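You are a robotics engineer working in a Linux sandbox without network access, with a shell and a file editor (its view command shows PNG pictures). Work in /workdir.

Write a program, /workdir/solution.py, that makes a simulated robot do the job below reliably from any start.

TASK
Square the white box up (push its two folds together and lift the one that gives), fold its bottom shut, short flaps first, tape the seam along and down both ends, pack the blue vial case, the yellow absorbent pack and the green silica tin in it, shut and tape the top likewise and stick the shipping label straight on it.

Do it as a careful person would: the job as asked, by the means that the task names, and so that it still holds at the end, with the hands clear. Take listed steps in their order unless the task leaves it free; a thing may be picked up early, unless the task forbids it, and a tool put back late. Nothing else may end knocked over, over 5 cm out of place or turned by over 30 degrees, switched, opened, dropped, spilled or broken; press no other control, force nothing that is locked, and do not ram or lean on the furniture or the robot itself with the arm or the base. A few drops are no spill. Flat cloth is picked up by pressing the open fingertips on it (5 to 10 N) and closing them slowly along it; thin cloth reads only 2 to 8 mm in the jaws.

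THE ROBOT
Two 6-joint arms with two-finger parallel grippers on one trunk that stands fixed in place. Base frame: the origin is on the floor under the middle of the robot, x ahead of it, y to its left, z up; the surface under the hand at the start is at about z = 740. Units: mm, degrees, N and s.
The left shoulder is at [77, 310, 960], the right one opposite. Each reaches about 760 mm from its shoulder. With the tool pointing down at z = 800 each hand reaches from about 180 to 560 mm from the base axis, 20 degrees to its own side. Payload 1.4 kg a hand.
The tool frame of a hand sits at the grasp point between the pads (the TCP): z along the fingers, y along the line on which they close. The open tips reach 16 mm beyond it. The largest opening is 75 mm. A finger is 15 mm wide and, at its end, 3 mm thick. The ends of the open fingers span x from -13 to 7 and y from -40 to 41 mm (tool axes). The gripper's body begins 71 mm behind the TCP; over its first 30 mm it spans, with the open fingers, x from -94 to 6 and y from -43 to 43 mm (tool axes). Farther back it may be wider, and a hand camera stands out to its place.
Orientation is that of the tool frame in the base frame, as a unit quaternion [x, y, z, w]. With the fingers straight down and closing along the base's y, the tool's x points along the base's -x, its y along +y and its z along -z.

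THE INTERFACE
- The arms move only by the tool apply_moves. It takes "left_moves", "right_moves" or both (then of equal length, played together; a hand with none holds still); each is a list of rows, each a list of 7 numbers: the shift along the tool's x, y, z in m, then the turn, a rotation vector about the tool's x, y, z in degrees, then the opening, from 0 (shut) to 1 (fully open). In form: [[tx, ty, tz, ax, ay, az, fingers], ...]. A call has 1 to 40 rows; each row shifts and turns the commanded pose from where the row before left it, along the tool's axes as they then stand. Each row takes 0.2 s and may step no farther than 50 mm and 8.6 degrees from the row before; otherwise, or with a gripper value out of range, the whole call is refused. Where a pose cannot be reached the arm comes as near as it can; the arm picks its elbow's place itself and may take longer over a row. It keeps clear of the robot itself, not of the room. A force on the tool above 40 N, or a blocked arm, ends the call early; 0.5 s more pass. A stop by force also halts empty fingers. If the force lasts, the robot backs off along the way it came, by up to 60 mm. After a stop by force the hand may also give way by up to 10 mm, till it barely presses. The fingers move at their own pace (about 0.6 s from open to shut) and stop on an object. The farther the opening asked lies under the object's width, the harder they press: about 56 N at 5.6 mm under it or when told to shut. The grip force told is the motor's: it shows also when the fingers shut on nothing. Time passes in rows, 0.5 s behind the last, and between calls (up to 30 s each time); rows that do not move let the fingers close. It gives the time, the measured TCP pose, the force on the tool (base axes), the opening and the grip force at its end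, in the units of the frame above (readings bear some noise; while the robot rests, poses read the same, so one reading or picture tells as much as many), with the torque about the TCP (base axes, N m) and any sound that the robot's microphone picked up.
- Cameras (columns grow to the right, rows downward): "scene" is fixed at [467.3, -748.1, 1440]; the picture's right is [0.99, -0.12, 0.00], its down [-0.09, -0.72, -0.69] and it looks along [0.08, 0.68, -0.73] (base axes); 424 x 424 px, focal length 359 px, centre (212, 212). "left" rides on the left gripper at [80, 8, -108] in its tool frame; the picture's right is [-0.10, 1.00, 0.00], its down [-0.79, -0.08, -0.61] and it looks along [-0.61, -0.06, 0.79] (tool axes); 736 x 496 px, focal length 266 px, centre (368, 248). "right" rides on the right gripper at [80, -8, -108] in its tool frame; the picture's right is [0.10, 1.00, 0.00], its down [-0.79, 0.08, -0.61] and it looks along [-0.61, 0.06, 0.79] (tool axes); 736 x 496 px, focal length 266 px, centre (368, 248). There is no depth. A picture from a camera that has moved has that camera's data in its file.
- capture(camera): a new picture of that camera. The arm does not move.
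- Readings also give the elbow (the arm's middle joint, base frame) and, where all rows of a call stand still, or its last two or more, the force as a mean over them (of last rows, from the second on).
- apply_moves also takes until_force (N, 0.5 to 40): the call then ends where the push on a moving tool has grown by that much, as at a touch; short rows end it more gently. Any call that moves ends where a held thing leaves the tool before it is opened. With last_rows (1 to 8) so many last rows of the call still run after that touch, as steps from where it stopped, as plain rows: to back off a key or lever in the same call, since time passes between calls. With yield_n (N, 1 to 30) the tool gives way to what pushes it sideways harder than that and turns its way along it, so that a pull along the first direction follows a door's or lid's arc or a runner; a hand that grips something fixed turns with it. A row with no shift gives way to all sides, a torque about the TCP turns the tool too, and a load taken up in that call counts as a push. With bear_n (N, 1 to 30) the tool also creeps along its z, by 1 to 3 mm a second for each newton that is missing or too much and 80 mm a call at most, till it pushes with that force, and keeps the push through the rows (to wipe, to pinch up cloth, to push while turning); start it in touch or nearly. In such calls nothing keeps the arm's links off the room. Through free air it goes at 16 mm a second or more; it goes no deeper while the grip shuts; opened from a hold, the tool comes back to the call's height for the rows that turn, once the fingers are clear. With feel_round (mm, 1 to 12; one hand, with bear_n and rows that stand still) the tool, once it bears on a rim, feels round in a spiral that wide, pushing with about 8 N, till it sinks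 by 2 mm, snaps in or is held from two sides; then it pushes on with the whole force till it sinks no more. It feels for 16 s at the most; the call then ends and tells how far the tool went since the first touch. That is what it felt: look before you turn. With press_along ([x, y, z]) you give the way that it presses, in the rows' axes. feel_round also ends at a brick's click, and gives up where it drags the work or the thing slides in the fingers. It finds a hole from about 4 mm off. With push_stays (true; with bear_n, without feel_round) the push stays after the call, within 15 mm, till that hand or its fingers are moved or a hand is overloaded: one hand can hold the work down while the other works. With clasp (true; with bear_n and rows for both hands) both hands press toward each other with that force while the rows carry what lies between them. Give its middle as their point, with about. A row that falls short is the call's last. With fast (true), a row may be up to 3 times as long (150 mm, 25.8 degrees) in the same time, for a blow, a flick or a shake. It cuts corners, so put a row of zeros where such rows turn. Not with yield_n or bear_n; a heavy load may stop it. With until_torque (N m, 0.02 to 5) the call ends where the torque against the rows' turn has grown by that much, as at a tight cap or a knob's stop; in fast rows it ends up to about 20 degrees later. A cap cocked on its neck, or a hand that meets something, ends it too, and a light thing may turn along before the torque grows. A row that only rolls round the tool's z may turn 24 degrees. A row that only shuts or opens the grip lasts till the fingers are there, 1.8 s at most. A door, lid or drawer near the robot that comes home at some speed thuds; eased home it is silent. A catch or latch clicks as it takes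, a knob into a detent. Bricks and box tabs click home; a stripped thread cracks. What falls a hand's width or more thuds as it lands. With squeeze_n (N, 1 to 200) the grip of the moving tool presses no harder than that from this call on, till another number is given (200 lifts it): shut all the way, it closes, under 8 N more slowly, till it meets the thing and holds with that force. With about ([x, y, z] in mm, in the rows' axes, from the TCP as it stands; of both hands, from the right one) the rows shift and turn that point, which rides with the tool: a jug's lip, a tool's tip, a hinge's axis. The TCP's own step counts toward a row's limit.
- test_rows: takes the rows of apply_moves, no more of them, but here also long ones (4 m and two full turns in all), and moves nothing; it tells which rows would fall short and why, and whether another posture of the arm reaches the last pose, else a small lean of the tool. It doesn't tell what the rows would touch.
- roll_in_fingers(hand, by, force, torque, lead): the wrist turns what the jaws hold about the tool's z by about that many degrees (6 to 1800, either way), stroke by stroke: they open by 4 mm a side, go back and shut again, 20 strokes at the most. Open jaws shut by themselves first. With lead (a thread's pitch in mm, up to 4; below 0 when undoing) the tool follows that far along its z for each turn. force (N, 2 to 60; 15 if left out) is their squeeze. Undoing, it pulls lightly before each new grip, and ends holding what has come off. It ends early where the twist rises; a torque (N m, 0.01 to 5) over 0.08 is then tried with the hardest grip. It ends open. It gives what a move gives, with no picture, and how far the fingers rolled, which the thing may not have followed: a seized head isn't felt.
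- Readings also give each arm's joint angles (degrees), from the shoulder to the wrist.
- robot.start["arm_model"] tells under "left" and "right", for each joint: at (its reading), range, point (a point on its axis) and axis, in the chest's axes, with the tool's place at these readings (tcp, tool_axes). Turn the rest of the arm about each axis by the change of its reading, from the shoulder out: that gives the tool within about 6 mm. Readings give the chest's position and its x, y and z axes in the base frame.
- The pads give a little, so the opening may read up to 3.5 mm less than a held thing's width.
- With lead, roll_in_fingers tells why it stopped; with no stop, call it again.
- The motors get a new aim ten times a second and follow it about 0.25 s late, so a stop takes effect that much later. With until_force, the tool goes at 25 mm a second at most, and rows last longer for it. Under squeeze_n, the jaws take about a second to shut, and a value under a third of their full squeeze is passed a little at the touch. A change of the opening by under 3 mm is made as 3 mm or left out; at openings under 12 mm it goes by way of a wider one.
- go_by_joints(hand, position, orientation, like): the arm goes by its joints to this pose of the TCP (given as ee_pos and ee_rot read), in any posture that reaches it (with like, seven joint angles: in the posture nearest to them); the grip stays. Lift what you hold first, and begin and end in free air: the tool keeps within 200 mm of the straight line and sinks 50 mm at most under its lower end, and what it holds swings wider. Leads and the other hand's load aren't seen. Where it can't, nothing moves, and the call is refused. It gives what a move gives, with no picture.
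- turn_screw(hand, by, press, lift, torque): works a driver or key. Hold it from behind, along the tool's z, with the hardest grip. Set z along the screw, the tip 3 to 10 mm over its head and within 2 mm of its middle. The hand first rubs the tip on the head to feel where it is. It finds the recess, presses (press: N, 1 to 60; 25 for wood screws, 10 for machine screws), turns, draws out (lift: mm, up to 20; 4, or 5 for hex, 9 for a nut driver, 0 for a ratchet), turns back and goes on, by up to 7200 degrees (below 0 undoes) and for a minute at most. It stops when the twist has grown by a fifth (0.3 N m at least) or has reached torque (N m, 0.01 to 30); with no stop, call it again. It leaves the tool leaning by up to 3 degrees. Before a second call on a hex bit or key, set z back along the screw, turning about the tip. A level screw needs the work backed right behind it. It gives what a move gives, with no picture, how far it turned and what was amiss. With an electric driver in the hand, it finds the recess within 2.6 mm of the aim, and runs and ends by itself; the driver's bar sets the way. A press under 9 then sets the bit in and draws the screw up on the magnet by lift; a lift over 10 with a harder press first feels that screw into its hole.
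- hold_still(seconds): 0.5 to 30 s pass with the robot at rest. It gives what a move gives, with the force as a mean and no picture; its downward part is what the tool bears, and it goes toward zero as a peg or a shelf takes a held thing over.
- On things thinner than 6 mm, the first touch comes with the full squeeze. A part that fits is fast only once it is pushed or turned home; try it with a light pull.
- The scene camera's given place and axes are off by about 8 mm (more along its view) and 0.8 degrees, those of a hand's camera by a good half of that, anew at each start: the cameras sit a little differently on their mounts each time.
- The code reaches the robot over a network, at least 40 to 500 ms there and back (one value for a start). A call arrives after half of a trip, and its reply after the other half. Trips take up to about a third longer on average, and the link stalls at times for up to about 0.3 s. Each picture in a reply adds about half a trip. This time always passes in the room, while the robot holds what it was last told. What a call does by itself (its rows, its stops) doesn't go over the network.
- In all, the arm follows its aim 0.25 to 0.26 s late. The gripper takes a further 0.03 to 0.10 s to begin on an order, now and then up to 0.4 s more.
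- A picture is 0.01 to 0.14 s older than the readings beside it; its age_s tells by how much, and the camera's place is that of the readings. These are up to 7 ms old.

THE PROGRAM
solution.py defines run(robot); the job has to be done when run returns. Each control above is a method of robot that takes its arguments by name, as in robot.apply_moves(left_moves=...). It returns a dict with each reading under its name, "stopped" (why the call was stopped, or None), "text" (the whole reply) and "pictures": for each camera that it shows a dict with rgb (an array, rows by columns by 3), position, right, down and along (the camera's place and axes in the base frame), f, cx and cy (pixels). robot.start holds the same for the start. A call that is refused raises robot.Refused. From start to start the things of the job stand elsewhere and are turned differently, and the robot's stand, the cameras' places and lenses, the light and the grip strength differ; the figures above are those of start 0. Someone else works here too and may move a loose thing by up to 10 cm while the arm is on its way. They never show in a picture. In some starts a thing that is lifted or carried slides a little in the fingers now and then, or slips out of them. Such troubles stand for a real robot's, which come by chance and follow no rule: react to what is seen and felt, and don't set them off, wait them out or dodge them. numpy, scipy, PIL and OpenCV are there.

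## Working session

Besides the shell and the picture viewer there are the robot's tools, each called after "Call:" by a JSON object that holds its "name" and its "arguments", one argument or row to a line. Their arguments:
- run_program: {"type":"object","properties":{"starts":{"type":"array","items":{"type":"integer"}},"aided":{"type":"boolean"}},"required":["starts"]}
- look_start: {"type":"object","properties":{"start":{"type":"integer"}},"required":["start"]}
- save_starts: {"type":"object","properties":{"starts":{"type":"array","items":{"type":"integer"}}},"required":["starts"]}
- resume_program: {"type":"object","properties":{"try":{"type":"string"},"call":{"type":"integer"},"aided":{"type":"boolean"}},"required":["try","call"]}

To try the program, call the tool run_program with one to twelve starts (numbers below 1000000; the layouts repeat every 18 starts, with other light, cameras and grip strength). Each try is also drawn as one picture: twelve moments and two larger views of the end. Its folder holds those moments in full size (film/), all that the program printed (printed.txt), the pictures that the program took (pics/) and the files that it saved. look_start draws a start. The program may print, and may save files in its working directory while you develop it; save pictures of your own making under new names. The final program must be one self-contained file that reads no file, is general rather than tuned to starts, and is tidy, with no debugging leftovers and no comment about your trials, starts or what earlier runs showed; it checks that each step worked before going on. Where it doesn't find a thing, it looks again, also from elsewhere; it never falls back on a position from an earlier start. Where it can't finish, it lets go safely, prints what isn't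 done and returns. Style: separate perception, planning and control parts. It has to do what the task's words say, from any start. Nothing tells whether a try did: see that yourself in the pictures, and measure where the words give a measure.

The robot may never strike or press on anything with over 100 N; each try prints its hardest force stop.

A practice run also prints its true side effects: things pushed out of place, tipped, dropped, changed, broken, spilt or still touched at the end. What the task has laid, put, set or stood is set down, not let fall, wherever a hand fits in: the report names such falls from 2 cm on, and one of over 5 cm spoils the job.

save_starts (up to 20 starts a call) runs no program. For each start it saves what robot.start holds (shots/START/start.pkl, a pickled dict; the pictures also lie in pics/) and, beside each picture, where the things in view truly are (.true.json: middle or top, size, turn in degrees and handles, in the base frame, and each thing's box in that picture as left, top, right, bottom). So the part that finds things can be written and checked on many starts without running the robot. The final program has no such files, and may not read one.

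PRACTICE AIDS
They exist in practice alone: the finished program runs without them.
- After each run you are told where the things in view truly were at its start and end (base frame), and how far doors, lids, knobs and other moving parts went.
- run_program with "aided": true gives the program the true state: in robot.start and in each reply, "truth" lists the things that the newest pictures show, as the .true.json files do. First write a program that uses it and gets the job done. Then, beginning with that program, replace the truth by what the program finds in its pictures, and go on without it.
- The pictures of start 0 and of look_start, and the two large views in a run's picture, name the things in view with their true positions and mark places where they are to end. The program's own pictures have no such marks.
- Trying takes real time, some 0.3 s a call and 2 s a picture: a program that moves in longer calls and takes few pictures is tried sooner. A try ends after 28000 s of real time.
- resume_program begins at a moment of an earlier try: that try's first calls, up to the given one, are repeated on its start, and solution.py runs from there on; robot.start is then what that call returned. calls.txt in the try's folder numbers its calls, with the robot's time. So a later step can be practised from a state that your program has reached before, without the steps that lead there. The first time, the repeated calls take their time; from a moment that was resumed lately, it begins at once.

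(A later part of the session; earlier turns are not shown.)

```bash
cd /workdir && cat src/d_perception.py
```

```text
# ======================================================================================
# Perception
# ======================================================================================

CAMERAS = (*HANDS, "scene")

# Hue, its half range, and the least and greatest saturation, after white balance.
TINTS = {"table": (31, 13, 0.17, 0.44), "orange": (27, 9, 0.48, 1), "yellow": (46, 9, 0.42, 1),
         "red": (2, 14, 0.36, 1), "green": (138, 25, 0.25, 1), "blue": (225, 20, 0.36, 1)}


class View:
    """A picture, with the frame of its camera (right, down, along) and the robot's place in it."""

    def __init__(self, name, picture, camera, robot, white):
        self.name, self.picture, self.rgb = name, picture, picture["rgb"]
        self.camera, self.white = camera, white
        self.focal, self.centre = picture["f"], vec(picture["cx"], picture["cy"]) - 0.5
        self.free = np.ones(self.rgb.shape[:2], np.uint8)
        for pixel, depth, radius in zip(*self.project(robot.centres), robot.radii) if robot else ():
            if depth > radius + 12 and np.abs(pixel).max() < 3000:
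                size = (radius + 6) * self.focal / np.sqrt(depth ** 2 - radius ** 2) + 2
                cv2.circle(self.free, tuple(pixel.astype(int).tolist()), int(size), 0, -1)
        self.free[:3] = self.free[-3:] = self.free[:, :3] = self.free[:, -3:] = 0
        self._maps = {}

    def project(self, points, camera=None):
        local = (camera or self.camera).inverse @ points
        return local[..., :2] / np.maximum(local[..., 2:], 1) * self.focal + self.centre, local[..., 2]

    def rays(self, pixels):
        """Directions in the camera's own axes."""
        pixels = np.atleast_2d(pixels)
        return unit(np.column_stack([(pixels - self.centre) / self.focal, np.ones(len(pixels))]))

    def read(self, image, pixels):
        limit = vec(image.shape[1] - 1, image.shape[0] - 1)
        index = np.clip(pixels + 0.5, 0, limit).astype(int)
        return image[index[..., 1], index[..., 0]]

    def unhidden(self, points, blocks):
        """Which points no block hides."""
        shown = np.ones(len(points), bool)
        reach = 1 - 3.0 / np.linalg.norm(points - self.camera.p, axis=1)
        for frame, half in blocks:
            start = frame.inverse @ self.camera.p
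            step = frame.inverse @ points - start + 1e-9
            half = np.maximum(half - 1.0, 0.01)
            a, b = (-half - start) / step, (half - start) / step
            enter, leave = np.minimum(a, b).max(1), np.maximum(a, b).min(1)
            shown &= ~((enter < leave) & (enter < reach) & (leave > 0))
        return shown

    def shows(self, points, blocks=()):
        pixels, depth = self.project(points)
        return (depth > 25) & (self.read(self.free, pixels) > 0) & self.unhidden(points, blocks)

    @cached_property
    def hsv(self):
        smooth = cv2.GaussianBlur((self.rgb / self.white).astype(np.float32), (0, 0), 0.8)
        hsv = cv2.cvtColor(smooth, cv2.COLOR_RGB2HSV)
        hsv[..., 2] /= np.percentile(hsv[..., 2], 97)
        return hsv

    @cached_property
    def tones(self):
        """The picture on a scale on which steps in the shade count nearly as much as lit ones."""
        return cv2.GaussianBlur(np.log(self.rgb.astype(np.float32) + 40), (0, 0), 0.7)

    def coloured(self, colour):
        if colour not in self._maps:
            hue, saturation, value = self.hsv.transpose(2, 0, 1)
            if colour in TINTS:
                middle, span, low, high = TINTS[colour]
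                mask = (np.abs(wrap(hue - middle)) < span) & (saturation > low) & (saturation <= high) & (value > 0.1)
            else:
                mask = {"white": (saturation < 0.15) & (value > 0.68), "dark": value < 0.38,
                        "grey": (saturation < 0.17) & (value > 0.2)}[colour]
            self._maps[colour] = mask & (self.free > 0)
        return self._maps[colour]

    def likeness(self, colour, blur):
        """1 on this colour, -1 on bare table, 0 where the picture tells nothing."""
        if (colour, blur) not in self._maps:
            image = self.coloured(colour).astype(np.float32) - self.coloured("table")
            self._maps[colour, blur] = cv2.GaussianBlur(image, (0, 0), blur)
        return self._maps[colour, blur]

    def edge_field(self, blur):
        """The edges of the picture, smeared out, as vectors at twice their direction."""
        if blur not in self._maps:
            dx, dy = (cv2.Sobel(self.tones, -1, *order) / 8 for order in ((1, 0), (0, 1)))
            field = np.dstack([(dy * dy - dx * dx).mean(2), -2 * (dx * dy).mean(2)])
            power = np.linalg.norm(field, axis=2)
            strongest = cv2.dilate(power, np.ones((5, 5), np.uint8))
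            field *= (self.free / (strongest + 0.02 ** 2))[..., None]
            self._maps[blur] = cv2.GaussianBlur(field, (0, 0), blur) * np.hypot(1, 1.1 * blur)
        return self._maps[blur]

    def crossings(self, points, tangents, reach):
        """Looks across each edge of a model for the edge in the picture.

        Gives where it is, the direction across it, and whether one was found.
        """
        pixels = self.project(points)[0]
        along = unit(self.project(points + tangents)[0] - pixels + 1e-9)
        across = along[:, ::-1] * (1, -1)
        steps = np.arange(-reach - 1, reach + 1.01, 0.5)
        profile = 0
        for beside in (-1.5, 0, 1.5):
            where = (pixels + along * beside)[:, None] + across[:, None] * steps[:, None]
            profile += cv2.remap(self.tones, where.astype(np.float32), None, cv2.INTER_LINEAR,
                                 borderMode=cv2.BORDER_REPLICATE) / 3
        slope = np.sqrt(((profile[:, 2:] - profile[:, :-2]) ** 2).mean(2))
        before, here, after = slope[:, :-2], slope[:, 1:-1], slope[:, 2:]
        worth = np.where((here >= before) & (here > after) & (here > 0.014),
                         np.sqrt(here) * np.exp(-(steps[2:-2] / reach) ** 2), 0)
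        best = np.arange(len(points)), worth.argmax(1)
        fraction = (after - before)[best] / (2 * (2 * here - before - after)[best] + 1e-9)
        offset = steps[2:-2][best[1]] + 0.5 * np.clip(fraction, -1, 1)
        return pixels + across * offset[:, None], across, worth[best] > 0

    @cached_property
    def features(self):
        sift = cv2.SIFT_create(1200, contrastThreshold=0.02)
        points, words = sift.detectAndCompute(cv2.cvtColor(self.rgb, cv2.COLOR_RGB2GRAY), self.free)
        if words is None:
            return np.zeros((0, 3)), np.zeros((0, 128))
        return self.rays(np.array([p.pt for p in points]) - 0.25), np.sqrt(words / words.sum(1, keepdims=True))


# --- fitting models to views ----------------------------------------------------------

def edge_match(view, points, tangents, blur):
    """How well the picture has an edge, running the same way, at each point."""
    pixels = view.project(points)[0]
    x, y = np.moveaxis(unit(view.project(points + tangents)[0] - pixels + 1e-9), -1, 0)
    field = view.read(view.edge_field(blur), pixels)
    return np.minimum(field[..., 0] * (x * x - y * y) + field[..., 1] * 2 * x * y, 1)


def skin_match(view, points, colours, blur):
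    """How well the picture has the right colour at each point."""
    pixels, match = view.project(points)[0], np.zeros(points.shape[:-1])
    for colour in set(colours):
        match[..., colours == colour] = view.read(view.likeness(colour, blur), pixels[..., colours == colour, :])
    return match


def agreement(model, views, blocks=(), blur=1):
    """A score by which to choose among models of the same thing."""
    blocks, total = [*model.blocks, *blocks], 0.0
    for view in views:
        edges, skin = view.shows(model.edges, blocks), view.shows(model.skin, blocks)
        total += (edge_match(view, model.edges[edges], model.tangents[edges], blur) - 0.2).sum()
        total += np.minimum(skin_match(view, model.skin[skin], model.colours[skin], blur), 0.2).sum()
    return total


def nudged(frame, values):
    return frame @ Frame((values[0], values[1], 0), rot_z(values[2]))


def search(form, guess, reach, turn, views, blocks=()):
    """The frame, shifted and turned in its own plane from a guess, in which a form suits the views best."""
    random, placed = np.random.default_rng(0), form.at(guess)
    blocks = [*placed.blocks, *blocks]
    seen = [(view, *(random.permutation(np.flatnonzero(view.unhidden(points, blocks)))[:most]
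                     for points, most in ((placed.edges, 120), (placed.skin, 60)))) for view in views]

    def score(trials, blur):
        turns, total = np.array([rot_z(-angle) for angle in trials[:, 2]]) @ guess.R.T, np.zeros(len(trials))
        places = (guess @ (trials * vec(1, 1, 0)))[:, None]
        for view, edges, skin in seen:
            total += edge_match(view, places + form.edges[edges] @ turns, form.tangents[edges] @ turns, blur).sum(1)
            total += skin_match(view, places + form.skin[skin] @ turns, form.colours[skin], blur).sum(1)
        return total

    limits = vec(reach, reach, turn)
    width = limits / 4
    trials = np.vstack([ZERO, random.uniform(-1, 1, (200 + 8 * int(reach + turn), 3)) * limits])
    for blur in (7, 4, 4, 2, 1):
        best = trials[np.argsort(-score(trials, blur))[:10]]
        trials = np.vstack([best, np.repeat(best, 16, 0) + random.normal(0, 1, (160, 3)) * width])
        width = width / 2
    return nudged(guess, best[0])


def edge_pairs(model, view, blocks, reach):
    """The edge points that the view shows and has an edge for, with that edge, and how many it shows."""
    shown = np.flatnonzero(view.shows(model.edges, [*model.blocks, *blocks]))
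    if not len(shown):
        return shown, np.zeros((0, 2)), np.zeros((0, 2)), 0
    pixels, across, found = view.crossings(model.edges[shown], model.tangents[shown], reach)
    return shown[found], pixels[found], across[found], len(shown)


def refine(build, spreads, views, blocks=()):
    """Fits the numbers that build a model, all nought at first, to the edges in the views."""
    values = np.zeros(len(spreads))
    for reach in (6, 4, 3):
        model = build(values)
        pairs = [(view, *edge_pairs(model, view, blocks, reach)[:3]) for view in views]
        slopes = np.dstack([build(values + step * 0.1).edges - model.edges for step in np.eye(len(values))]) * 10

        def misfit(change):
            edges = model.edges + slopes @ change
            return np.concatenate([((view.project(edges[index])[0] - pixels) * across).sum(1)
                                   for view, index, pixels, across in pairs])

        values = values + robust_step(misfit, values, spreads, reach / 2.5)
    return values


def robust_step(misfit, values, spreads, scale):
    """The change of the values that makes the misfits small, giving large ones little weight."""
    count, base = len(values), misfit(0 * values)
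    slopes = np.column_stack([misfit(step * 0.01) - base for step in np.eye(count)]) * 100
    prior, change = 1 / np.asarray(spreads, float) ** 2, np.zeros(count)
    for _ in range(6):
        weights = 0.15 / (1 + ((base + slopes @ change) / scale) ** 2) ** 2
        change = -np.linalg.solve(slopes.T * weights @ slopes + np.diag(prior),
                                  slopes.T @ (weights * base) + prior * values)
    return change


def is_seen(model, views, blocks=()):
    """Whether the views bear the model out, both by its edges and by its colours; None if they miss it."""
    blocks, misses, shown, likeness = [*model.blocks, *blocks], [], 0, []
    for view in views:
        index, pixels, across, count = edge_pairs(model, view, blocks, 4)
        misses += list(np.abs(((view.project(model.edges[index])[0] - pixels) * across).sum(1)))
        shown += count
        skin = view.shows(model.skin, blocks)
        likeness += list(skin_match(view, model.skin[skin], model.colours[skin], 1))
    if shown < 25:
        return None
    return bool((np.array(misses) < 2.5).sum() > 0.55 * shown and np.sum(likeness) > 0.3 * len(likeness))


def locate(form, guess, reach, turn, views, blocks=()):
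    found = search(form, guess, reach, turn, views, blocks)
    if reach > 40 or turn > 30:
        found = search(form, found, 20, 15, views, blocks)
    return nudged(found, refine(lambda values: form.at(nudged(found, values)), (8, 8, 8), views, blocks))


def fit_thing(guess, reach, turn, views, blocks):
    if guess.name == BOX:
        return fit_carton(guess, reach, turn, views, blocks)
    return guess.at(locate(guess.form, guess.place, reach, 1 if guess.name == TIN else turn, views, blocks))


def fit_carton(guess, reach, turn, views, blocks):
    """The box near a guess, with the lean of its walls and the angles of the flaps that are ajar."""
    def best(cartons):
        return max(cartons, key=lambda carton: agreement(carton.model, views, blocks))

    loose = not guess.bottom_shut and guess.flaps != SHUT
    leans = guess.lean + (vec(-24, -12, 0, 12, 24) if loose and guess.tip == 90 else vec(0))
    cartons = [replace(guess, lean=lean) for lean in leans]
    found = best(c.at(locate(c.form, c.place, reach, turn, views, blocks)) for c in cartons)
    ajar = np.isin(guess.flaps, (0, 90), invert=True)
    for flap in np.eye(4)[ajar]:
        found = best(replace(found, flaps=tuple(found.flaps + flap * change)) for change in range(-28, 29, 4))

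    def build(values):
        return replace(found, place=nudged(found.place, values), lean=found.lean + values[3] * loose,
                       flaps=tuple(found.flaps + values[4:] * ajar))

    return build(refine(lambda values: build(values).model, (6, 6, 4, 4, 4, 4, 4, 4), views, blocks))


def fit_held(thing, tool, views, blocks):
    """A thing in the fingers, which may have slid between them."""
    jaws = tool @ Frame(ZERO, rot_x(90))
    within = jaws.inverse @ thing.place
    form = thing.form.at(within)
    jaws = search(form, jaws, 14, 10, views, blocks)
    values = refine(lambda values: form.at(adjusted(jaws, values)), (5, 5, 2, 1.5, 1.5, 4), views, blocks)
    return thing.at(adjusted(jaws, values) @ within)


# --- calibration ----------------------------------------------------------------------

# How far an arm's joint readings and its camera's place and turn may be off, and how much
# further the camera may stray in any one posture.
ARM_SPREADS = vec(0.7, 0.6, 0.6, 1.5, 2, 2.5, 0.8, 0.8, 1.5, 0.3, 0.3, 0.3)
STRAY_SPREADS = vec(1.2, 1.2, 1.2, 0.18, 0.18, 0.18)


def adjusted(frame, values):
    return frame @ Frame(values[:3], rot(values[3:]))


def align_camera(views, model, spreads, blocks=()):
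    """The true frame of the camera that took these views, from a model whose place is known."""
    given = views[0].camera

    def score(values):
        for view in views:
            view.camera = adjusted(given, values)
        return sum(edge_match(view, model.edges, model.tangents, 2).sum() for view in views)

    values = max(np.random.default_rng(0).normal(0, 1.3, (600, 6)) * spreads, key=score)
    for reach in (6, 4, 3, 3):
        score(values)
        pairs = [(view, *edge_pairs(model, view, blocks, reach)[:3]) for view in views]

        def misfit(change):
            camera = adjusted(given, values + change)
            return 2 * np.concatenate([((view.project(model.edges[index], camera)[0] - pixels) * across).sum(1)
                                       for view, index, pixels, across in pairs])

        values = values + robust_step(misfit, values, spreads, reach)
    score(values)
    return views[0].camera


def mount_from_fingers(hand, views):
    """Where a hand's camera sits, from the open fingers, which alone stay put in its pictures."""
    blend = np.percentile([view.rgb for view in views], 70, axis=0).astype(np.uint8)
    view = View(hand, {**views[0].picture, "rgb": blend}, camera_mount(hand), None, views[0].white)
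    return align_camera([view], fingers_model(), vec(3, 3, 5.5, 0.3, 0.3, 0.3))


def matched_rays(views):
    """Pairs of rays from two views to the same feature, with the numbers of the views."""
    numbers, rays = [], []
    for (i, a), (j, b) in combinations(enumerate(view.features for view in views), 2):
        if min(len(a[0]), len(b[0])) > 2:
            distance = 2 - 2 * a[1] @ b[1].T
            nearest, rows = np.argpartition(distance, 1, axis=1), np.arange(len(distance))
            clear = distance[rows, nearest[:, 0]] < 0.6 * distance[rows, nearest[:, 1]]
            clear &= distance.argmin(0)[nearest[:, 0]] == rows
            numbers += [(i, j)] * clear.sum()
            rays.append(np.stack([a[0][clear], b[0][nearest[clear, 0]]], axis=1))
    every = len(numbers) // 3000 + 1
    return np.array(numbers)[::every], np.concatenate(rays)[::every]


class Calibration:
    """Finds the errors of the joint readings from the hands' views of the same features and things."""

    def __init__(self, views, readings, mounts):
        self.views, self.readings, self.mounts = views, readings, mounts
        self.numbers, self.rays = matched_rays(views)
        self.errors = np.zeros(24 + 6 * len(views))
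        self.spreads = np.concatenate([ARM_SPREADS, ARM_SPREADS, np.tile(STRAY_SPREADS, len(views))])

    def result(self, hand, errors=None):
        """The offsets of the arm's joints and the mount of its camera."""
        own = (self.errors if errors is None else errors)[12 * HANDS.index(hand):][:12]
        return own[:6], adjusted(self.mounts[hand], own[6:])

    def _cameras(self, errors):
        arms = {hand: self.result(hand, errors) for hand in HANDS}
        return [adjusted(tool_at(view.name, q + arms[view.name][0]) @ arms[view.name][1], stray)
                for view, q, stray in zip(self.views, self.readings, errors[24:].reshape(-1, 6))]

    def _ray_misfit(self, cameras):
        places, turns = np.array([c.p for c in cameras]), np.array([c.R for c in cameras])
        a, b = np.einsum("nkij,nkj->kni", turns[self.numbers], self.rays)
        base = unit(places[self.numbers[:, 0]] - places[self.numbers[:, 1]])
        size = np.sqrt((np.cross(a, base) ** 2 + np.cross(b, base) ** 2).sum(1))
        return (np.cross(a, b) * base).sum(1) / size * self.views[0].focal

    def _correct(self, change):
        self.errors = self.errors + change
        for view, camera in zip(self.views, self._cameras(self.errors)):
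            view.camera = camera

    def fit_features(self):
        for scale in (30, 14, 6, 3):
            self._correct(robust_step(lambda change: self._ray_misfit(self._cameras(self.errors + change)) * 4 / scale,
                                      self.errors, self.spreads, 4))

    def fit_things(self, things):
        """Adds the edges of things of known size, which fix the height; gives the things anew."""
        shifts, count = np.zeros(3 * len(things)), len(self.errors)

        def placed(values):
            return [thing.at(nudged(thing.place, v)) for thing, v in zip(things, values.reshape(-1, 3))]

        def model(values):
            return joined(*(thing.model for thing in placed(values)))

        for reach in (9, 6, 4, 3, 3):
            pairs = [edge_pairs(model(shifts), view, TRUNK, reach)[:3] for view in self.views]

            def misfit(change):
                cameras, edges = self._cameras(self.errors + change[:count]), model(shifts + change[count:]).edges
                return np.concatenate([3 * self._ray_misfit(cameras)] + [
                    1.5 * ((view.project(edges[index], camera)[0] - pixels) * across).sum(1)
                    for view, camera, (index, pixels, across) in zip(self.views, cameras, pairs)])

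            change = robust_step(misfit, np.concatenate([self.errors, shifts]),
                                 np.concatenate([self.spreads, np.full(len(shifts), 20)]), reach)
            self._correct(change[:count])
            shifts = shifts + change[count:]
        return placed(shifts)


def white_of(views):
    """The colour that a camera gives to the box, the brightest thing in the middle of the table."""
    grid = np.array(list(product(range(330, 640, 6), range(-300, 300, 6), [TABLE])))
    tints = []
    for view in views:
        shades = view.read(view.rgb, view.project(grid[view.shows(grid)])[0]).astype(float)
        if len(shades) > 300:
            bright = np.median(shades[shades[:, 2] >= np.percentile(shades[:, 2], 85)], axis=0)
            tints.append(bright / bright.mean())
    return np.median(tints, axis=0) if tints else np.ones(3)


# --- finding things on the table ------------------------------------------------------

GRID_X, GRID_Y = np.arange(220, 900, 5), np.arange(-760, 800, 5)
GRID = np.array(list(product(GRID_X, GRID_Y, [TABLE]))).reshape(len(GRID_X), len(GRID_Y), 3)
# By which colours, at what height and over what width a thing is first made out, and how far
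# from there and from straight it is then sought.
CLUES = {FLAT: (["white"], 9, 250, 50, 45), CASE: (["blue"], 15, 60, 30, 90), PACK: (["yellow"], 12, 60, 30, 90),
         TIN: (["green"], 15, 40, 30, 1), GUN: (["orange", "red"], 30, 110, 30, 180),
         FEEDER: (["dark"], 0, 100, 60, 45), LEAFLET: (["grey"], 0, 250, 130, 20),
         BOX: (["grey"], 0, 160, 70, 45)}


def colour_map(views, colours, height):
    """For each spot of the grid, the share of the views in which it has one of these colours."""
    points = GRID.reshape(-1, 3) + UP * height
    votes, seen = np.zeros(len(points)), np.zeros(len(points))
    for view in views:
        shown, pixels = view.shows(points, TRUNK), view.project(points)[0]
        votes += shown * sum(view.read(view.coloured(colour), pixels) for colour in colours)
        seen += shown
    return (votes / (seen + 0.3)).reshape(GRID.shape[:2])


class Bench:
    """What is known of the table and of the things on it."""

    def __init__(self):
        self.things = {}
        self.near, self.right, self.left = GRID_X[0], GRID_Y[0], GRID_Y[-1]

    @property
    def table(self):
        return block((self.near + 400, (self.left + self.right) / 2, TABLE - 50), (800, self.left - self.right, 100))

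    def blocks(self, *without):
        """Everything that stands on the table, and the trunk."""
        return TRUNK + [b for name, thing in self.things.items() if name not in without for b in thing.model.blocks]

    def put(self, thing):
        self.things[thing.name] = thing

    def inset(self, points):
        """How far points lie inside the table's edges."""
        x, y = points[..., 0], points[..., 1]
        return np.minimum(x - self.near, np.minimum(y - self.right, self.left - y))

    def measure_table(self, views):
        bare = colour_map(views, ["table"], 0) > 0.45
        rows, columns = np.flatnonzero(bare.sum(1) > 30), np.flatnonzero(bare.sum(0) > 12)
        if not len(rows) or not len(columns):
            raise Trouble("the table is not to be seen")
        self.near, self.right, self.left = GRID_X[rows[0]], GRID_Y[columns[0]], GRID_Y[columns[-1]]

    def spot(self, name, views):
        """Where on the table the thing's colours show best, if anywhere."""
        colours, height, width = CLUES[name][:3]
        within = self.inset(GRID) > 25 * (name in (FEEDER, LEAFLET, BOX))
        if name in (FLAT, BOX, LEAFLET):
            within &= (GRID[..., 0] > 700) if name == LEAFLET else (GRID[..., 0] < 640)
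        share = cv2.GaussianBlur(colour_map(views, colours, height) * within, (0, 0), width / 15)
        return GRID.reshape(-1, 3)[share.argmax()] if share.max() > 0.2 else None

    def find(self, name, views, others=()):
        """Looks for a thing as it is expected, then anywhere, also in the other states given.

        Tells whether it was found.
        """
        blocks, known = self.blocks(name), self.things.get(name)

        def guesses():
            if known:
                yield [known], 20, 8
                yield [known, *others], 70, 25
            spot = self.spot(name, views)
            if spot is not None:
                place = level(750 if name == LEAFLET else spot[0], spot[1], known.place.yaw if known else 0)
                yield [thing.at(place) for thing in (known or Thing(name, place), *others)], *CLUES[name][3:]

        for things, reach, turn in guesses():
            found = max((fit_thing(thing, reach, turn, views, blocks) for thing in things),
                        key=lambda thing: agreement(thing.model, views, blocks))
            if is_seen(found.model, views, blocks):
                self.put(found)
                return True
        return False

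    def review(self, views, *without):
        """Finds anew the things that the views show to have left their places."""
        for name, thing in list(self.things.items()):
            if name not in without and name in LOOSE and is_seen(thing.model, views, self.blocks(name)) is False:
                self.find(name, views)


class Eyes:
    """Takes pictures and knows where the cameras truly are."""

    def __init__(self, robot, arms):
        self.robot, self.arms = robot, arms
        self.mounts = {hand: camera_mount(hand) for hand in HANDS}
        self.white = {name: np.ones(3) for name in CAMERAS}
        self.scene = None

    def look(self, *names):
        robot = balls(*(arm_shape(hand, self.arms.joints(hand), self.arms.width(hand) / FULL_OPENING)
                        for hand in HANDS))
        views = []
        for name in names or CAMERAS:
            picture = self.robot.capture(camera=name)["pictures"][name]
            if name in HANDS:
                camera = self.arms.tool(name) @ self.mounts[name]
            else:
                camera = self.scene or Frame(picture["position"], axes(picture["along"], picture["right"]))
            views.append(View(name, picture, camera, robot, self.white[name]))
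        return views

    def calibrate(self, views, readings, bench):
        """From the survey's views and the joint readings that go with those of the hands."""
        of = {name: [view for view in views if view.name == name] for name in CAMERAS}
        self.white = {name: white_of(of[name]) for name in CAMERAS}
        for view in views:
            view.white = self.white[view.name]
        close = [view for view in views if view.name in HANDS]
        fit = Calibration(close, readings, {hand: mount_from_fingers(hand, of[hand]) for hand in HANDS})
        fit.fit_features()
        spots = {name: bench.spot(name, close) for name in (FLAT, *ITEM_SIZE)}
        rough = [fit_thing(Thing(name, level(*spot[:2], 0)), *CLUES[name][3:], close[::3], TRUNK)
                 for name, spot in spots.items() if spot is not None]
        if not rough:
            raise Trouble("neither the box nor what goes in it is to be seen")
        for thing in fit.fit_things(rough):
            bench.put(thing)
        self.mounts = {hand: fit.result(hand)[1] for hand in HANDS}
        self.arms.recalibrate({hand: fit.result(hand)[0] for hand in HANDS})
        bench.measure_table(close)
        for name in MODELS:
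            if not bench.find(name, close):
                bench.things.pop(name, None)
        known = joined(*(thing.model for thing in bench.things.values()))
        self.scene = align_camera(of["scene"], known, vec(6, 6, 10, 0.7, 0.7, 0.7), TRUNK)
```

```bash
cd /workdir && cat src/e_planning.py src/e_planning2.py
```

```text
# ======================================================================================
# Planning
# ======================================================================================

FINGERTIP = vec(0, 0, 15)

# Where a tool is to be, how far its fingers are open (None: as they are), and the force with
# which it is to push at a point of its own.
Aim = namedtuple("Aim", "tool grip push at", defaults=(None, ZERO, FINGERTIP))

TRAVEL_GAP = 22.0
JOINT_STEP = 4.0


class Route:
    """Finds a way in joint space for one arm, round blocks and the other arm."""

    def __init__(self, hand, shape_at, blocks, other_arm, start, goal):
        self.hand, self.shape_at, self.blocks, self.other_arm = hand, shape_at, blocks, other_arm
        self.start, self.goal, self.gap = start, goal, TRAVEL_GAP
        self.ends = [(q, self.clearance(q)) for q in (start, goal)]
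        self.margin = min(6.0, joint_margin(start), joint_margin(goal)) - 0.1

    def clearance(self, q):
        shape = self.shape_at(q)
        return min(gaps(shape, self.blocks).min(), gap_between(shape, self.other_arm) - 10)

    def is_free(self, q):
        """Near its two ends the way may lie as close to things as the ends themselves do."""
        needed = min(self.gap, *(gap - 2 + self.gap / 60 * np.abs(q - end).max() for end, gap in self.ends))
        return joint_margin(q) >= self.margin and self.clearance(q) >= needed

    def is_open(self, a, b):
        return all(self.is_free(q) for q in joint_line(a, b, JOINT_STEP / 2)[::-1])

    def find(self):
        for self.gap, tries in ((TRAVEL_GAP, 300), (TRAVEL_GAP / 2, 1200)):
            way = [self.start, self.goal] if self.is_open(self.start, self.goal) else self._search(tries)
            if way:
                return way
        raise Trouble(f"the {self.hand} arm finds no free way")

    def _search(self, tries):
        random = np.random.default_rng(0)
        low, high = np.minimum(self.start, self.goal), np.maximum(self.start, self.goal)
        trees = [self._sprout(self.start), self._sprout(self.goal)]
        for attempt in range(tries):
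            spread = 25 + attempt / 8
            target = np.clip(random.uniform(low - spread, high + spread), JOINT_LOW, JOINT_HIGH)
            one = self._grow(trees[attempt % 2], target, 8)
            two = self._grow(trees[1 - attempt % 2], one[-1], 200)
            if np.allclose(one[-1], two[-1]):
                way = one + two[-2::-1]
                return self._shorten(way[::-1] if attempt % 2 else way)
        return None

    def _sprout(self, root):
        """A tree whose first branches lead the tool straight up, back and outward."""
        tool, tree = tool_at(self.hand, root), [[root]]
        ways_out = UP, -tool.R[:, 2], vec(0, SIDE[self.hand], 0)
        for direction in (*ways_out, *map(sum, combinations(ways_out, 2))):
            way = [root]
            for distance in range(10, 160, 10):
                q = joints_at(self.hand, tool.shifted(direction * distance))
                if np.abs(q - way[-1]).max() > 3 * JOINT_STEP or not self.is_free(q):
                    break
                way = way + [q]
                tree.append(way)
        return tree

    def _grow(self, tree, target, steps):
        """A tree is a list of ways from its root; the nearest one is led on toward the target."""
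        way = min(tree, key=lambda w: np.linalg.norm(w[-1] - target))
        for q in joint_line(way[-1], target, JOINT_STEP * 0.75)[:steps]:
            if not self.is_free(q):
                break
            way = way + [q]
            tree.append(way)
        return way

    def _shorten(self, way):
        short, at = [way[0]], 0
        while at < len(way) - 1:
            ahead = range(len(way) - 1, at + 1, -2)
            at = next((k for k in ahead if self.is_open(way[at], way[k])), at + 1)
            short.append(way[at])
        return short


def joint_line(a, b, step):
    return np.linspace(a, b, int(np.abs(b - a).max() / step) + 2)[1:]


def mirrored(hand, q):
    """A posture of the left arm, as this arm takes it."""
    side = SIDE[hand]
    return np.asarray(q, float) * vec(side, 1, 1, 1, side, side)


def leaning(toward, by, yaw=0.0):
    """The tool pointing down, turned by yaw, then leant so that it points toward a bearing."""
    return rot_z(toward) @ rot_y(-by) @ rot_z(yaw - toward) @ DOWN


# --- scripts, and how they are fitted to the table ------------------------------------

# The aims of the hands, the model of the thing that they work on, whether the fingers may touch
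# it, the model of a thing that the first of the hands carries, and whether the pose is binding.
Pose = namedtuple("Pose", "aims worked touching carried binding")
Plan = namedtuple("Plan", "values place script worst in_the_way")
# A shortfall is 0 where there is ample room and 10 where there is none left.
AMPLE, BEARABLE = 4.0, 7.5


class Script(dict):
    """Named runs of poses. A hand that has no aim in a pose stays where it is."""

    def add(self, name, worked=None, touching=True, carried=None, **aims):
        self.setdefault(name, []).append(Pose(aims, worked, touching, carried, True))

    def then(self, following):
        """Makes the place at which this script ends suit the one that is to follow."""
        self["then"] = [pose._replace(binding=False) for pose in following.poses[::2]]
        return self

    @property
    def poses(self):
        aims, poses = {}, []
        for pose in (pose for run in self.values() for pose in run):
            aims = {**pose.aims, **{hand: aim for hand, aim in aims.items() if hand not in pose.aims}}
            poses.append(pose._replace(aims=aims))
        return poses

    @property
    def sweep(self):
        """Balls for all that moves."""
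        groups = []
        for pose in self.poses:
            groups += [arm_shape(hand, joints_at(hand, aim.tool), aim.grip) for hand, aim in pose.aims.items()]
            groups += [bulk(model) for model in (pose.worked, pose.carried) if model]
        return balls(*groups)


class Recipe:
    """Writes a script for things from free values: ranges as (least, usual, most), choices as lists."""

    def __init__(self, write, free, station=None):
        self.write, self.free, self.station = write, free, station

    def __call__(self, *things, **values):
        usual = {name: free[0] if isinstance(free, list) else free[1] for name, free in self.free.items()}
        return self.write(*things, **{**usual, **values})

    def given(self, **values):
        """The same recipe with these values settled."""
        free = {name: free for name, free in self.free.items() if name not in values}
        return Recipe(partial(self.write, **values), free, self.station)

    def like(self, values):
        """The same recipe with these values as its usual ones."""
        free = {name: (free[0], values[name], free[2]) if isinstance(free, tuple) else free
                for name, free in self.free.items()}
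        return Recipe(self.write, free, self.station)

    def here(self):
        return Recipe(self.write, self.free)


def recipe(station=None, **free):
    """A station holds the ranges of x, y and yaw within which the thing may be shifted first."""
    return lambda write: Recipe(write, free, station)


def bulk(model):
    return balls((model.edges[::2], 2.0), (model.skin[::3], 2.0))


def shortfall(room, wanted):
    return 10 * np.maximum(1 - np.asarray(room) / wanted, 0)


class Planner:
    """Tunes a recipe till its poses are within reach and clear of what stands about."""

    def __init__(self, bench, thing, *also_handled):
        self.bench, self.thing, self.also_handled = bench, thing, also_handled
        handled = [one.name for one in (thing, *also_handled)]
        others = [other for other in bench.things.values() if other.name not in handled]
        groups = [TRUNK] + [other.model.blocks for other in others]
        self.names = np.array(["trunk"] + [other.name for other in others])
        self.blocks = [b for group in groups for b in group]
        self.firsts = np.cumsum([0] + [len(group) for group in groups[:-1]])
        self.already = self._crowding(thing.model)
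        self._postures = {}

    def plan(self, recipe):
        """A plan for the thing where it stands if that will do, and round the items if that can be."""
        plan = self._plan_at(recipe, None)
        if plan.worst > AMPLE and recipe.station:
            shifted = self._plan_at(recipe, recipe.station)
            if shifted.worst < plan.worst - 2 * (plan.worst < BEARABLE):
                plan = shifted
        if plan.worst > BEARABLE:
            raise Trouble(f"there is no room to work on the {self.thing.name}")
        return plan

    def _plan_at(self, recipe, station):
        plan = self._tune(recipe, station, ITEM_SIZE)
        if plan.worst < BEARABLE and plan.in_the_way:
            around = self._tune(recipe.like(plan.values), station, ())
            if around.worst < AMPLE:
                return around
        return plan

    def _tune(self, recipe, station, movable):
        ranges = {name: free for name, free in recipe.free.items() if isinstance(free, tuple)}
        choices = {name: free for name, free in recipe.free.items() if isinstance(free, list)}
        choices = [dict(zip(choices, chosen)) for chosen in product(*choices.values())]
        low, usual, high = np.array([*ranges.values(), *(station or ())], float).reshape(-1, 3).T
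        scale, fixed = (high - low) / 4, ~np.isin(self.names, list(movable))
        low, high = (low - usual) / scale, (high - usual) / scale

        def weigh(steps, chosen):
            numbers = usual + steps * scale
            values = {**dict(zip(ranges, numbers)), **chosen}
            place = level(*numbers[-3:]) if station else None
            script = recipe(self.thing.at(place or self.thing.place), *self.also_handled, **values)
            own, others = self.shortfalls(script)
            misfit = np.concatenate([own.ravel(), others[:, fixed].ravel()])
            in_the_way = self.names[~fixed & (others.max(0) > AMPLE)].tolist()
            return np.concatenate([misfit, 0.7 * steps]), Plan(values, place, script, misfit.max(), in_the_way)

        def best(starts, count):
            return sorted(starts, key=lambda start: np.linalg.norm(weigh(*start)[0]))[:count]

        def starts():
            yield from best([(0 * usual, chosen) for chosen in choices], 2)
            random = np.random.default_rng(0)
            yield from best([(0.8 * random.uniform(low, high), choices[k % len(choices)])
                             for k in range(5 * len(usual))], 2)

        plans = []
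        for steps, chosen in starts():
            if len(usual):
                steps = descend(lambda steps: weigh(steps, chosen)[0], steps, low, high)
            plans.append(weigh(steps, chosen)[1])
            if plans[-1].worst < AMPLE + 0.8 * (len(plans) - 1) or recipe.station and not station:
                break
        return min(plans, key=lambda plan: plan.worst)

    def _nearness(self, shape, wanted):
        return shortfall(np.minimum.reduceat(gaps(shape, self.blocks), self.firsts), wanted)

    def _crowding(self, model):
        """How far a thing comes too near to each of the others and, last, to the table's edge."""
        low = model.edges[model.edges[:, 2] < TABLE + 14]
        return np.append(self._nearness(bulk(model), 22), shortfall(self.bench.inset(low).min(initial=99) + 35, 35))

    def _posture(self, hand, aim):
        """The arm's shape, whole and in two parts, and its shortfalls that the work has no part in."""
        key = hand, aim.grip, aim.tool.p.tobytes(), aim.tool.R.tobytes()
        if key not in self._postures:
            q = joints_at(hand, aim.tool)
            shape = arm_shape(hand, q, aim.grip)
            fingers, rest = (Balls(*(part[(shape.radii == 0) == kind] for part in shape)) for kind in (True, False))
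            own = shortfall((joint_margin(q), gaps(rest, [self.bench.table])[0]), (12, 14))
            if len(self._postures) > 1000:
                self._postures.clear()
            self._postures[key] = shape, fingers, rest, own, self._nearness(shape, 20)
        return self._postures[key]

    def shortfalls(self, script):
        """For each pose: those of the hands at their work, and those toward each other thing."""
        own, others = [], []
        for pose in script.poses:
            mine, near, shapes = np.zeros(11), np.zeros((4, len(self.names))), []
            for k, (hand, aim) in enumerate(pose.aims.items()):
                shape, fingers, rest, mine[4 * k:4 * k + 2], near[k] = self._posture(hand, aim)
                shapes.append(shape)
                if pose.worked:
                    mine[4 * k + 2] = shortfall(gaps(rest, pose.worked.blocks).min(), 10)
                    mine[4 * k + 3] = shortfall(gaps(fingers, pose.worked.blocks).min() + 11 * pose.touching, 8)
            if len(shapes) == 2:
                mine[8] = shortfall(gap_between(*shapes), 30)
            if pose.carried:
                near[2] = self._nearness(bulk(pose.carried), 16)
                if len(shapes) == 2:
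                    mine[9] = shortfall(gaps(shapes[1], pose.carried.blocks).min(), 14)
            if pose.worked:
                *near[3], mine[10] = np.maximum(self._crowding(pose.worked) - self.already, 0)
            own.append(mine if pose.binding else AMPLE * mine / (mine + 8))
            others.append(near if pose.binding else AMPLE * near / (near + 8))
        return np.array(own), np.vstack(others)

    def free_spot(self, hand, sweep):
        """A place for the thing within easy reach, well away from all else and from a sweep."""
        spots = GRID[::3, ::3].reshape(-1, 3)
        reach = np.linalg.norm((spots - arm_base(hand))[:, :2], axis=1)
        spots = spots[(reach > 260) & (reach < 500) & (self.bench.inset(spots) > 45)]
        reach = np.linalg.norm((spots - arm_base(hand))[:, :2], axis=1)
        low = sweep.centres[:, 2] - sweep.radii < TABLE + 60
        swept = (cdist(spots[:, :2], sweep.centres[low, :2]) - sweep.radii[low]).min(1, initial=999)
        beside = np.array([gaps(balls((spot + UP * 25, 0)), self.blocks).min() for spot in spots])
        worth = (np.minimum(swept, 110) + np.minimum(beside, 100) + 0.25 * np.minimum(SIDE[hand] * spots[:, 1], 450)
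                 - 0.05 * np.linalg.norm(spots - self.thing.place.p, axis=1) - 0.6 * np.maximum(reach - 410, 0))
        size = ITEM_SIZE[self.thing.name][0] / 2
        worth[(swept < size + 20) | (beside < size + 20)] = -np.inf
        if np.isinf(worth.max(initial=-np.inf)):
            raise Trouble(f"there is no free place for the {self.thing.name}")
        return spots[worth.argmax()]


def descend(misfit, values, low, high):
    """The values between bounds, sought from the ones given, that make the sum of squared misfits small."""
    now = misfit(values)
    for _ in range(10):
        if np.abs(now).max() < 1.5:
            break
        slopes = np.column_stack([misfit(values + step * 0.05) - now for step in np.eye(len(values))]) / 0.05
        pull = -slopes.T @ now
        slopes[:, ((values <= low) & (pull < 0)) | ((values >= high) & (pull > 0))] = 0
        trials = [np.clip(values - np.linalg.solve(slopes.T @ slopes + damping * np.eye(len(values)), slopes.T @ now),
                          low, high) for damping in (0.3, 5, 60, 800)]
        after, best = min(((misfit(trial), trial) for trial in trials), key=lambda pair: pair[0] @ pair[0])
        gain = now @ now - after @ after
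        if gain > 0:
            values, now = best, after
        if gain < 1 + 0.03 * now @ now:
            break
    return values
```

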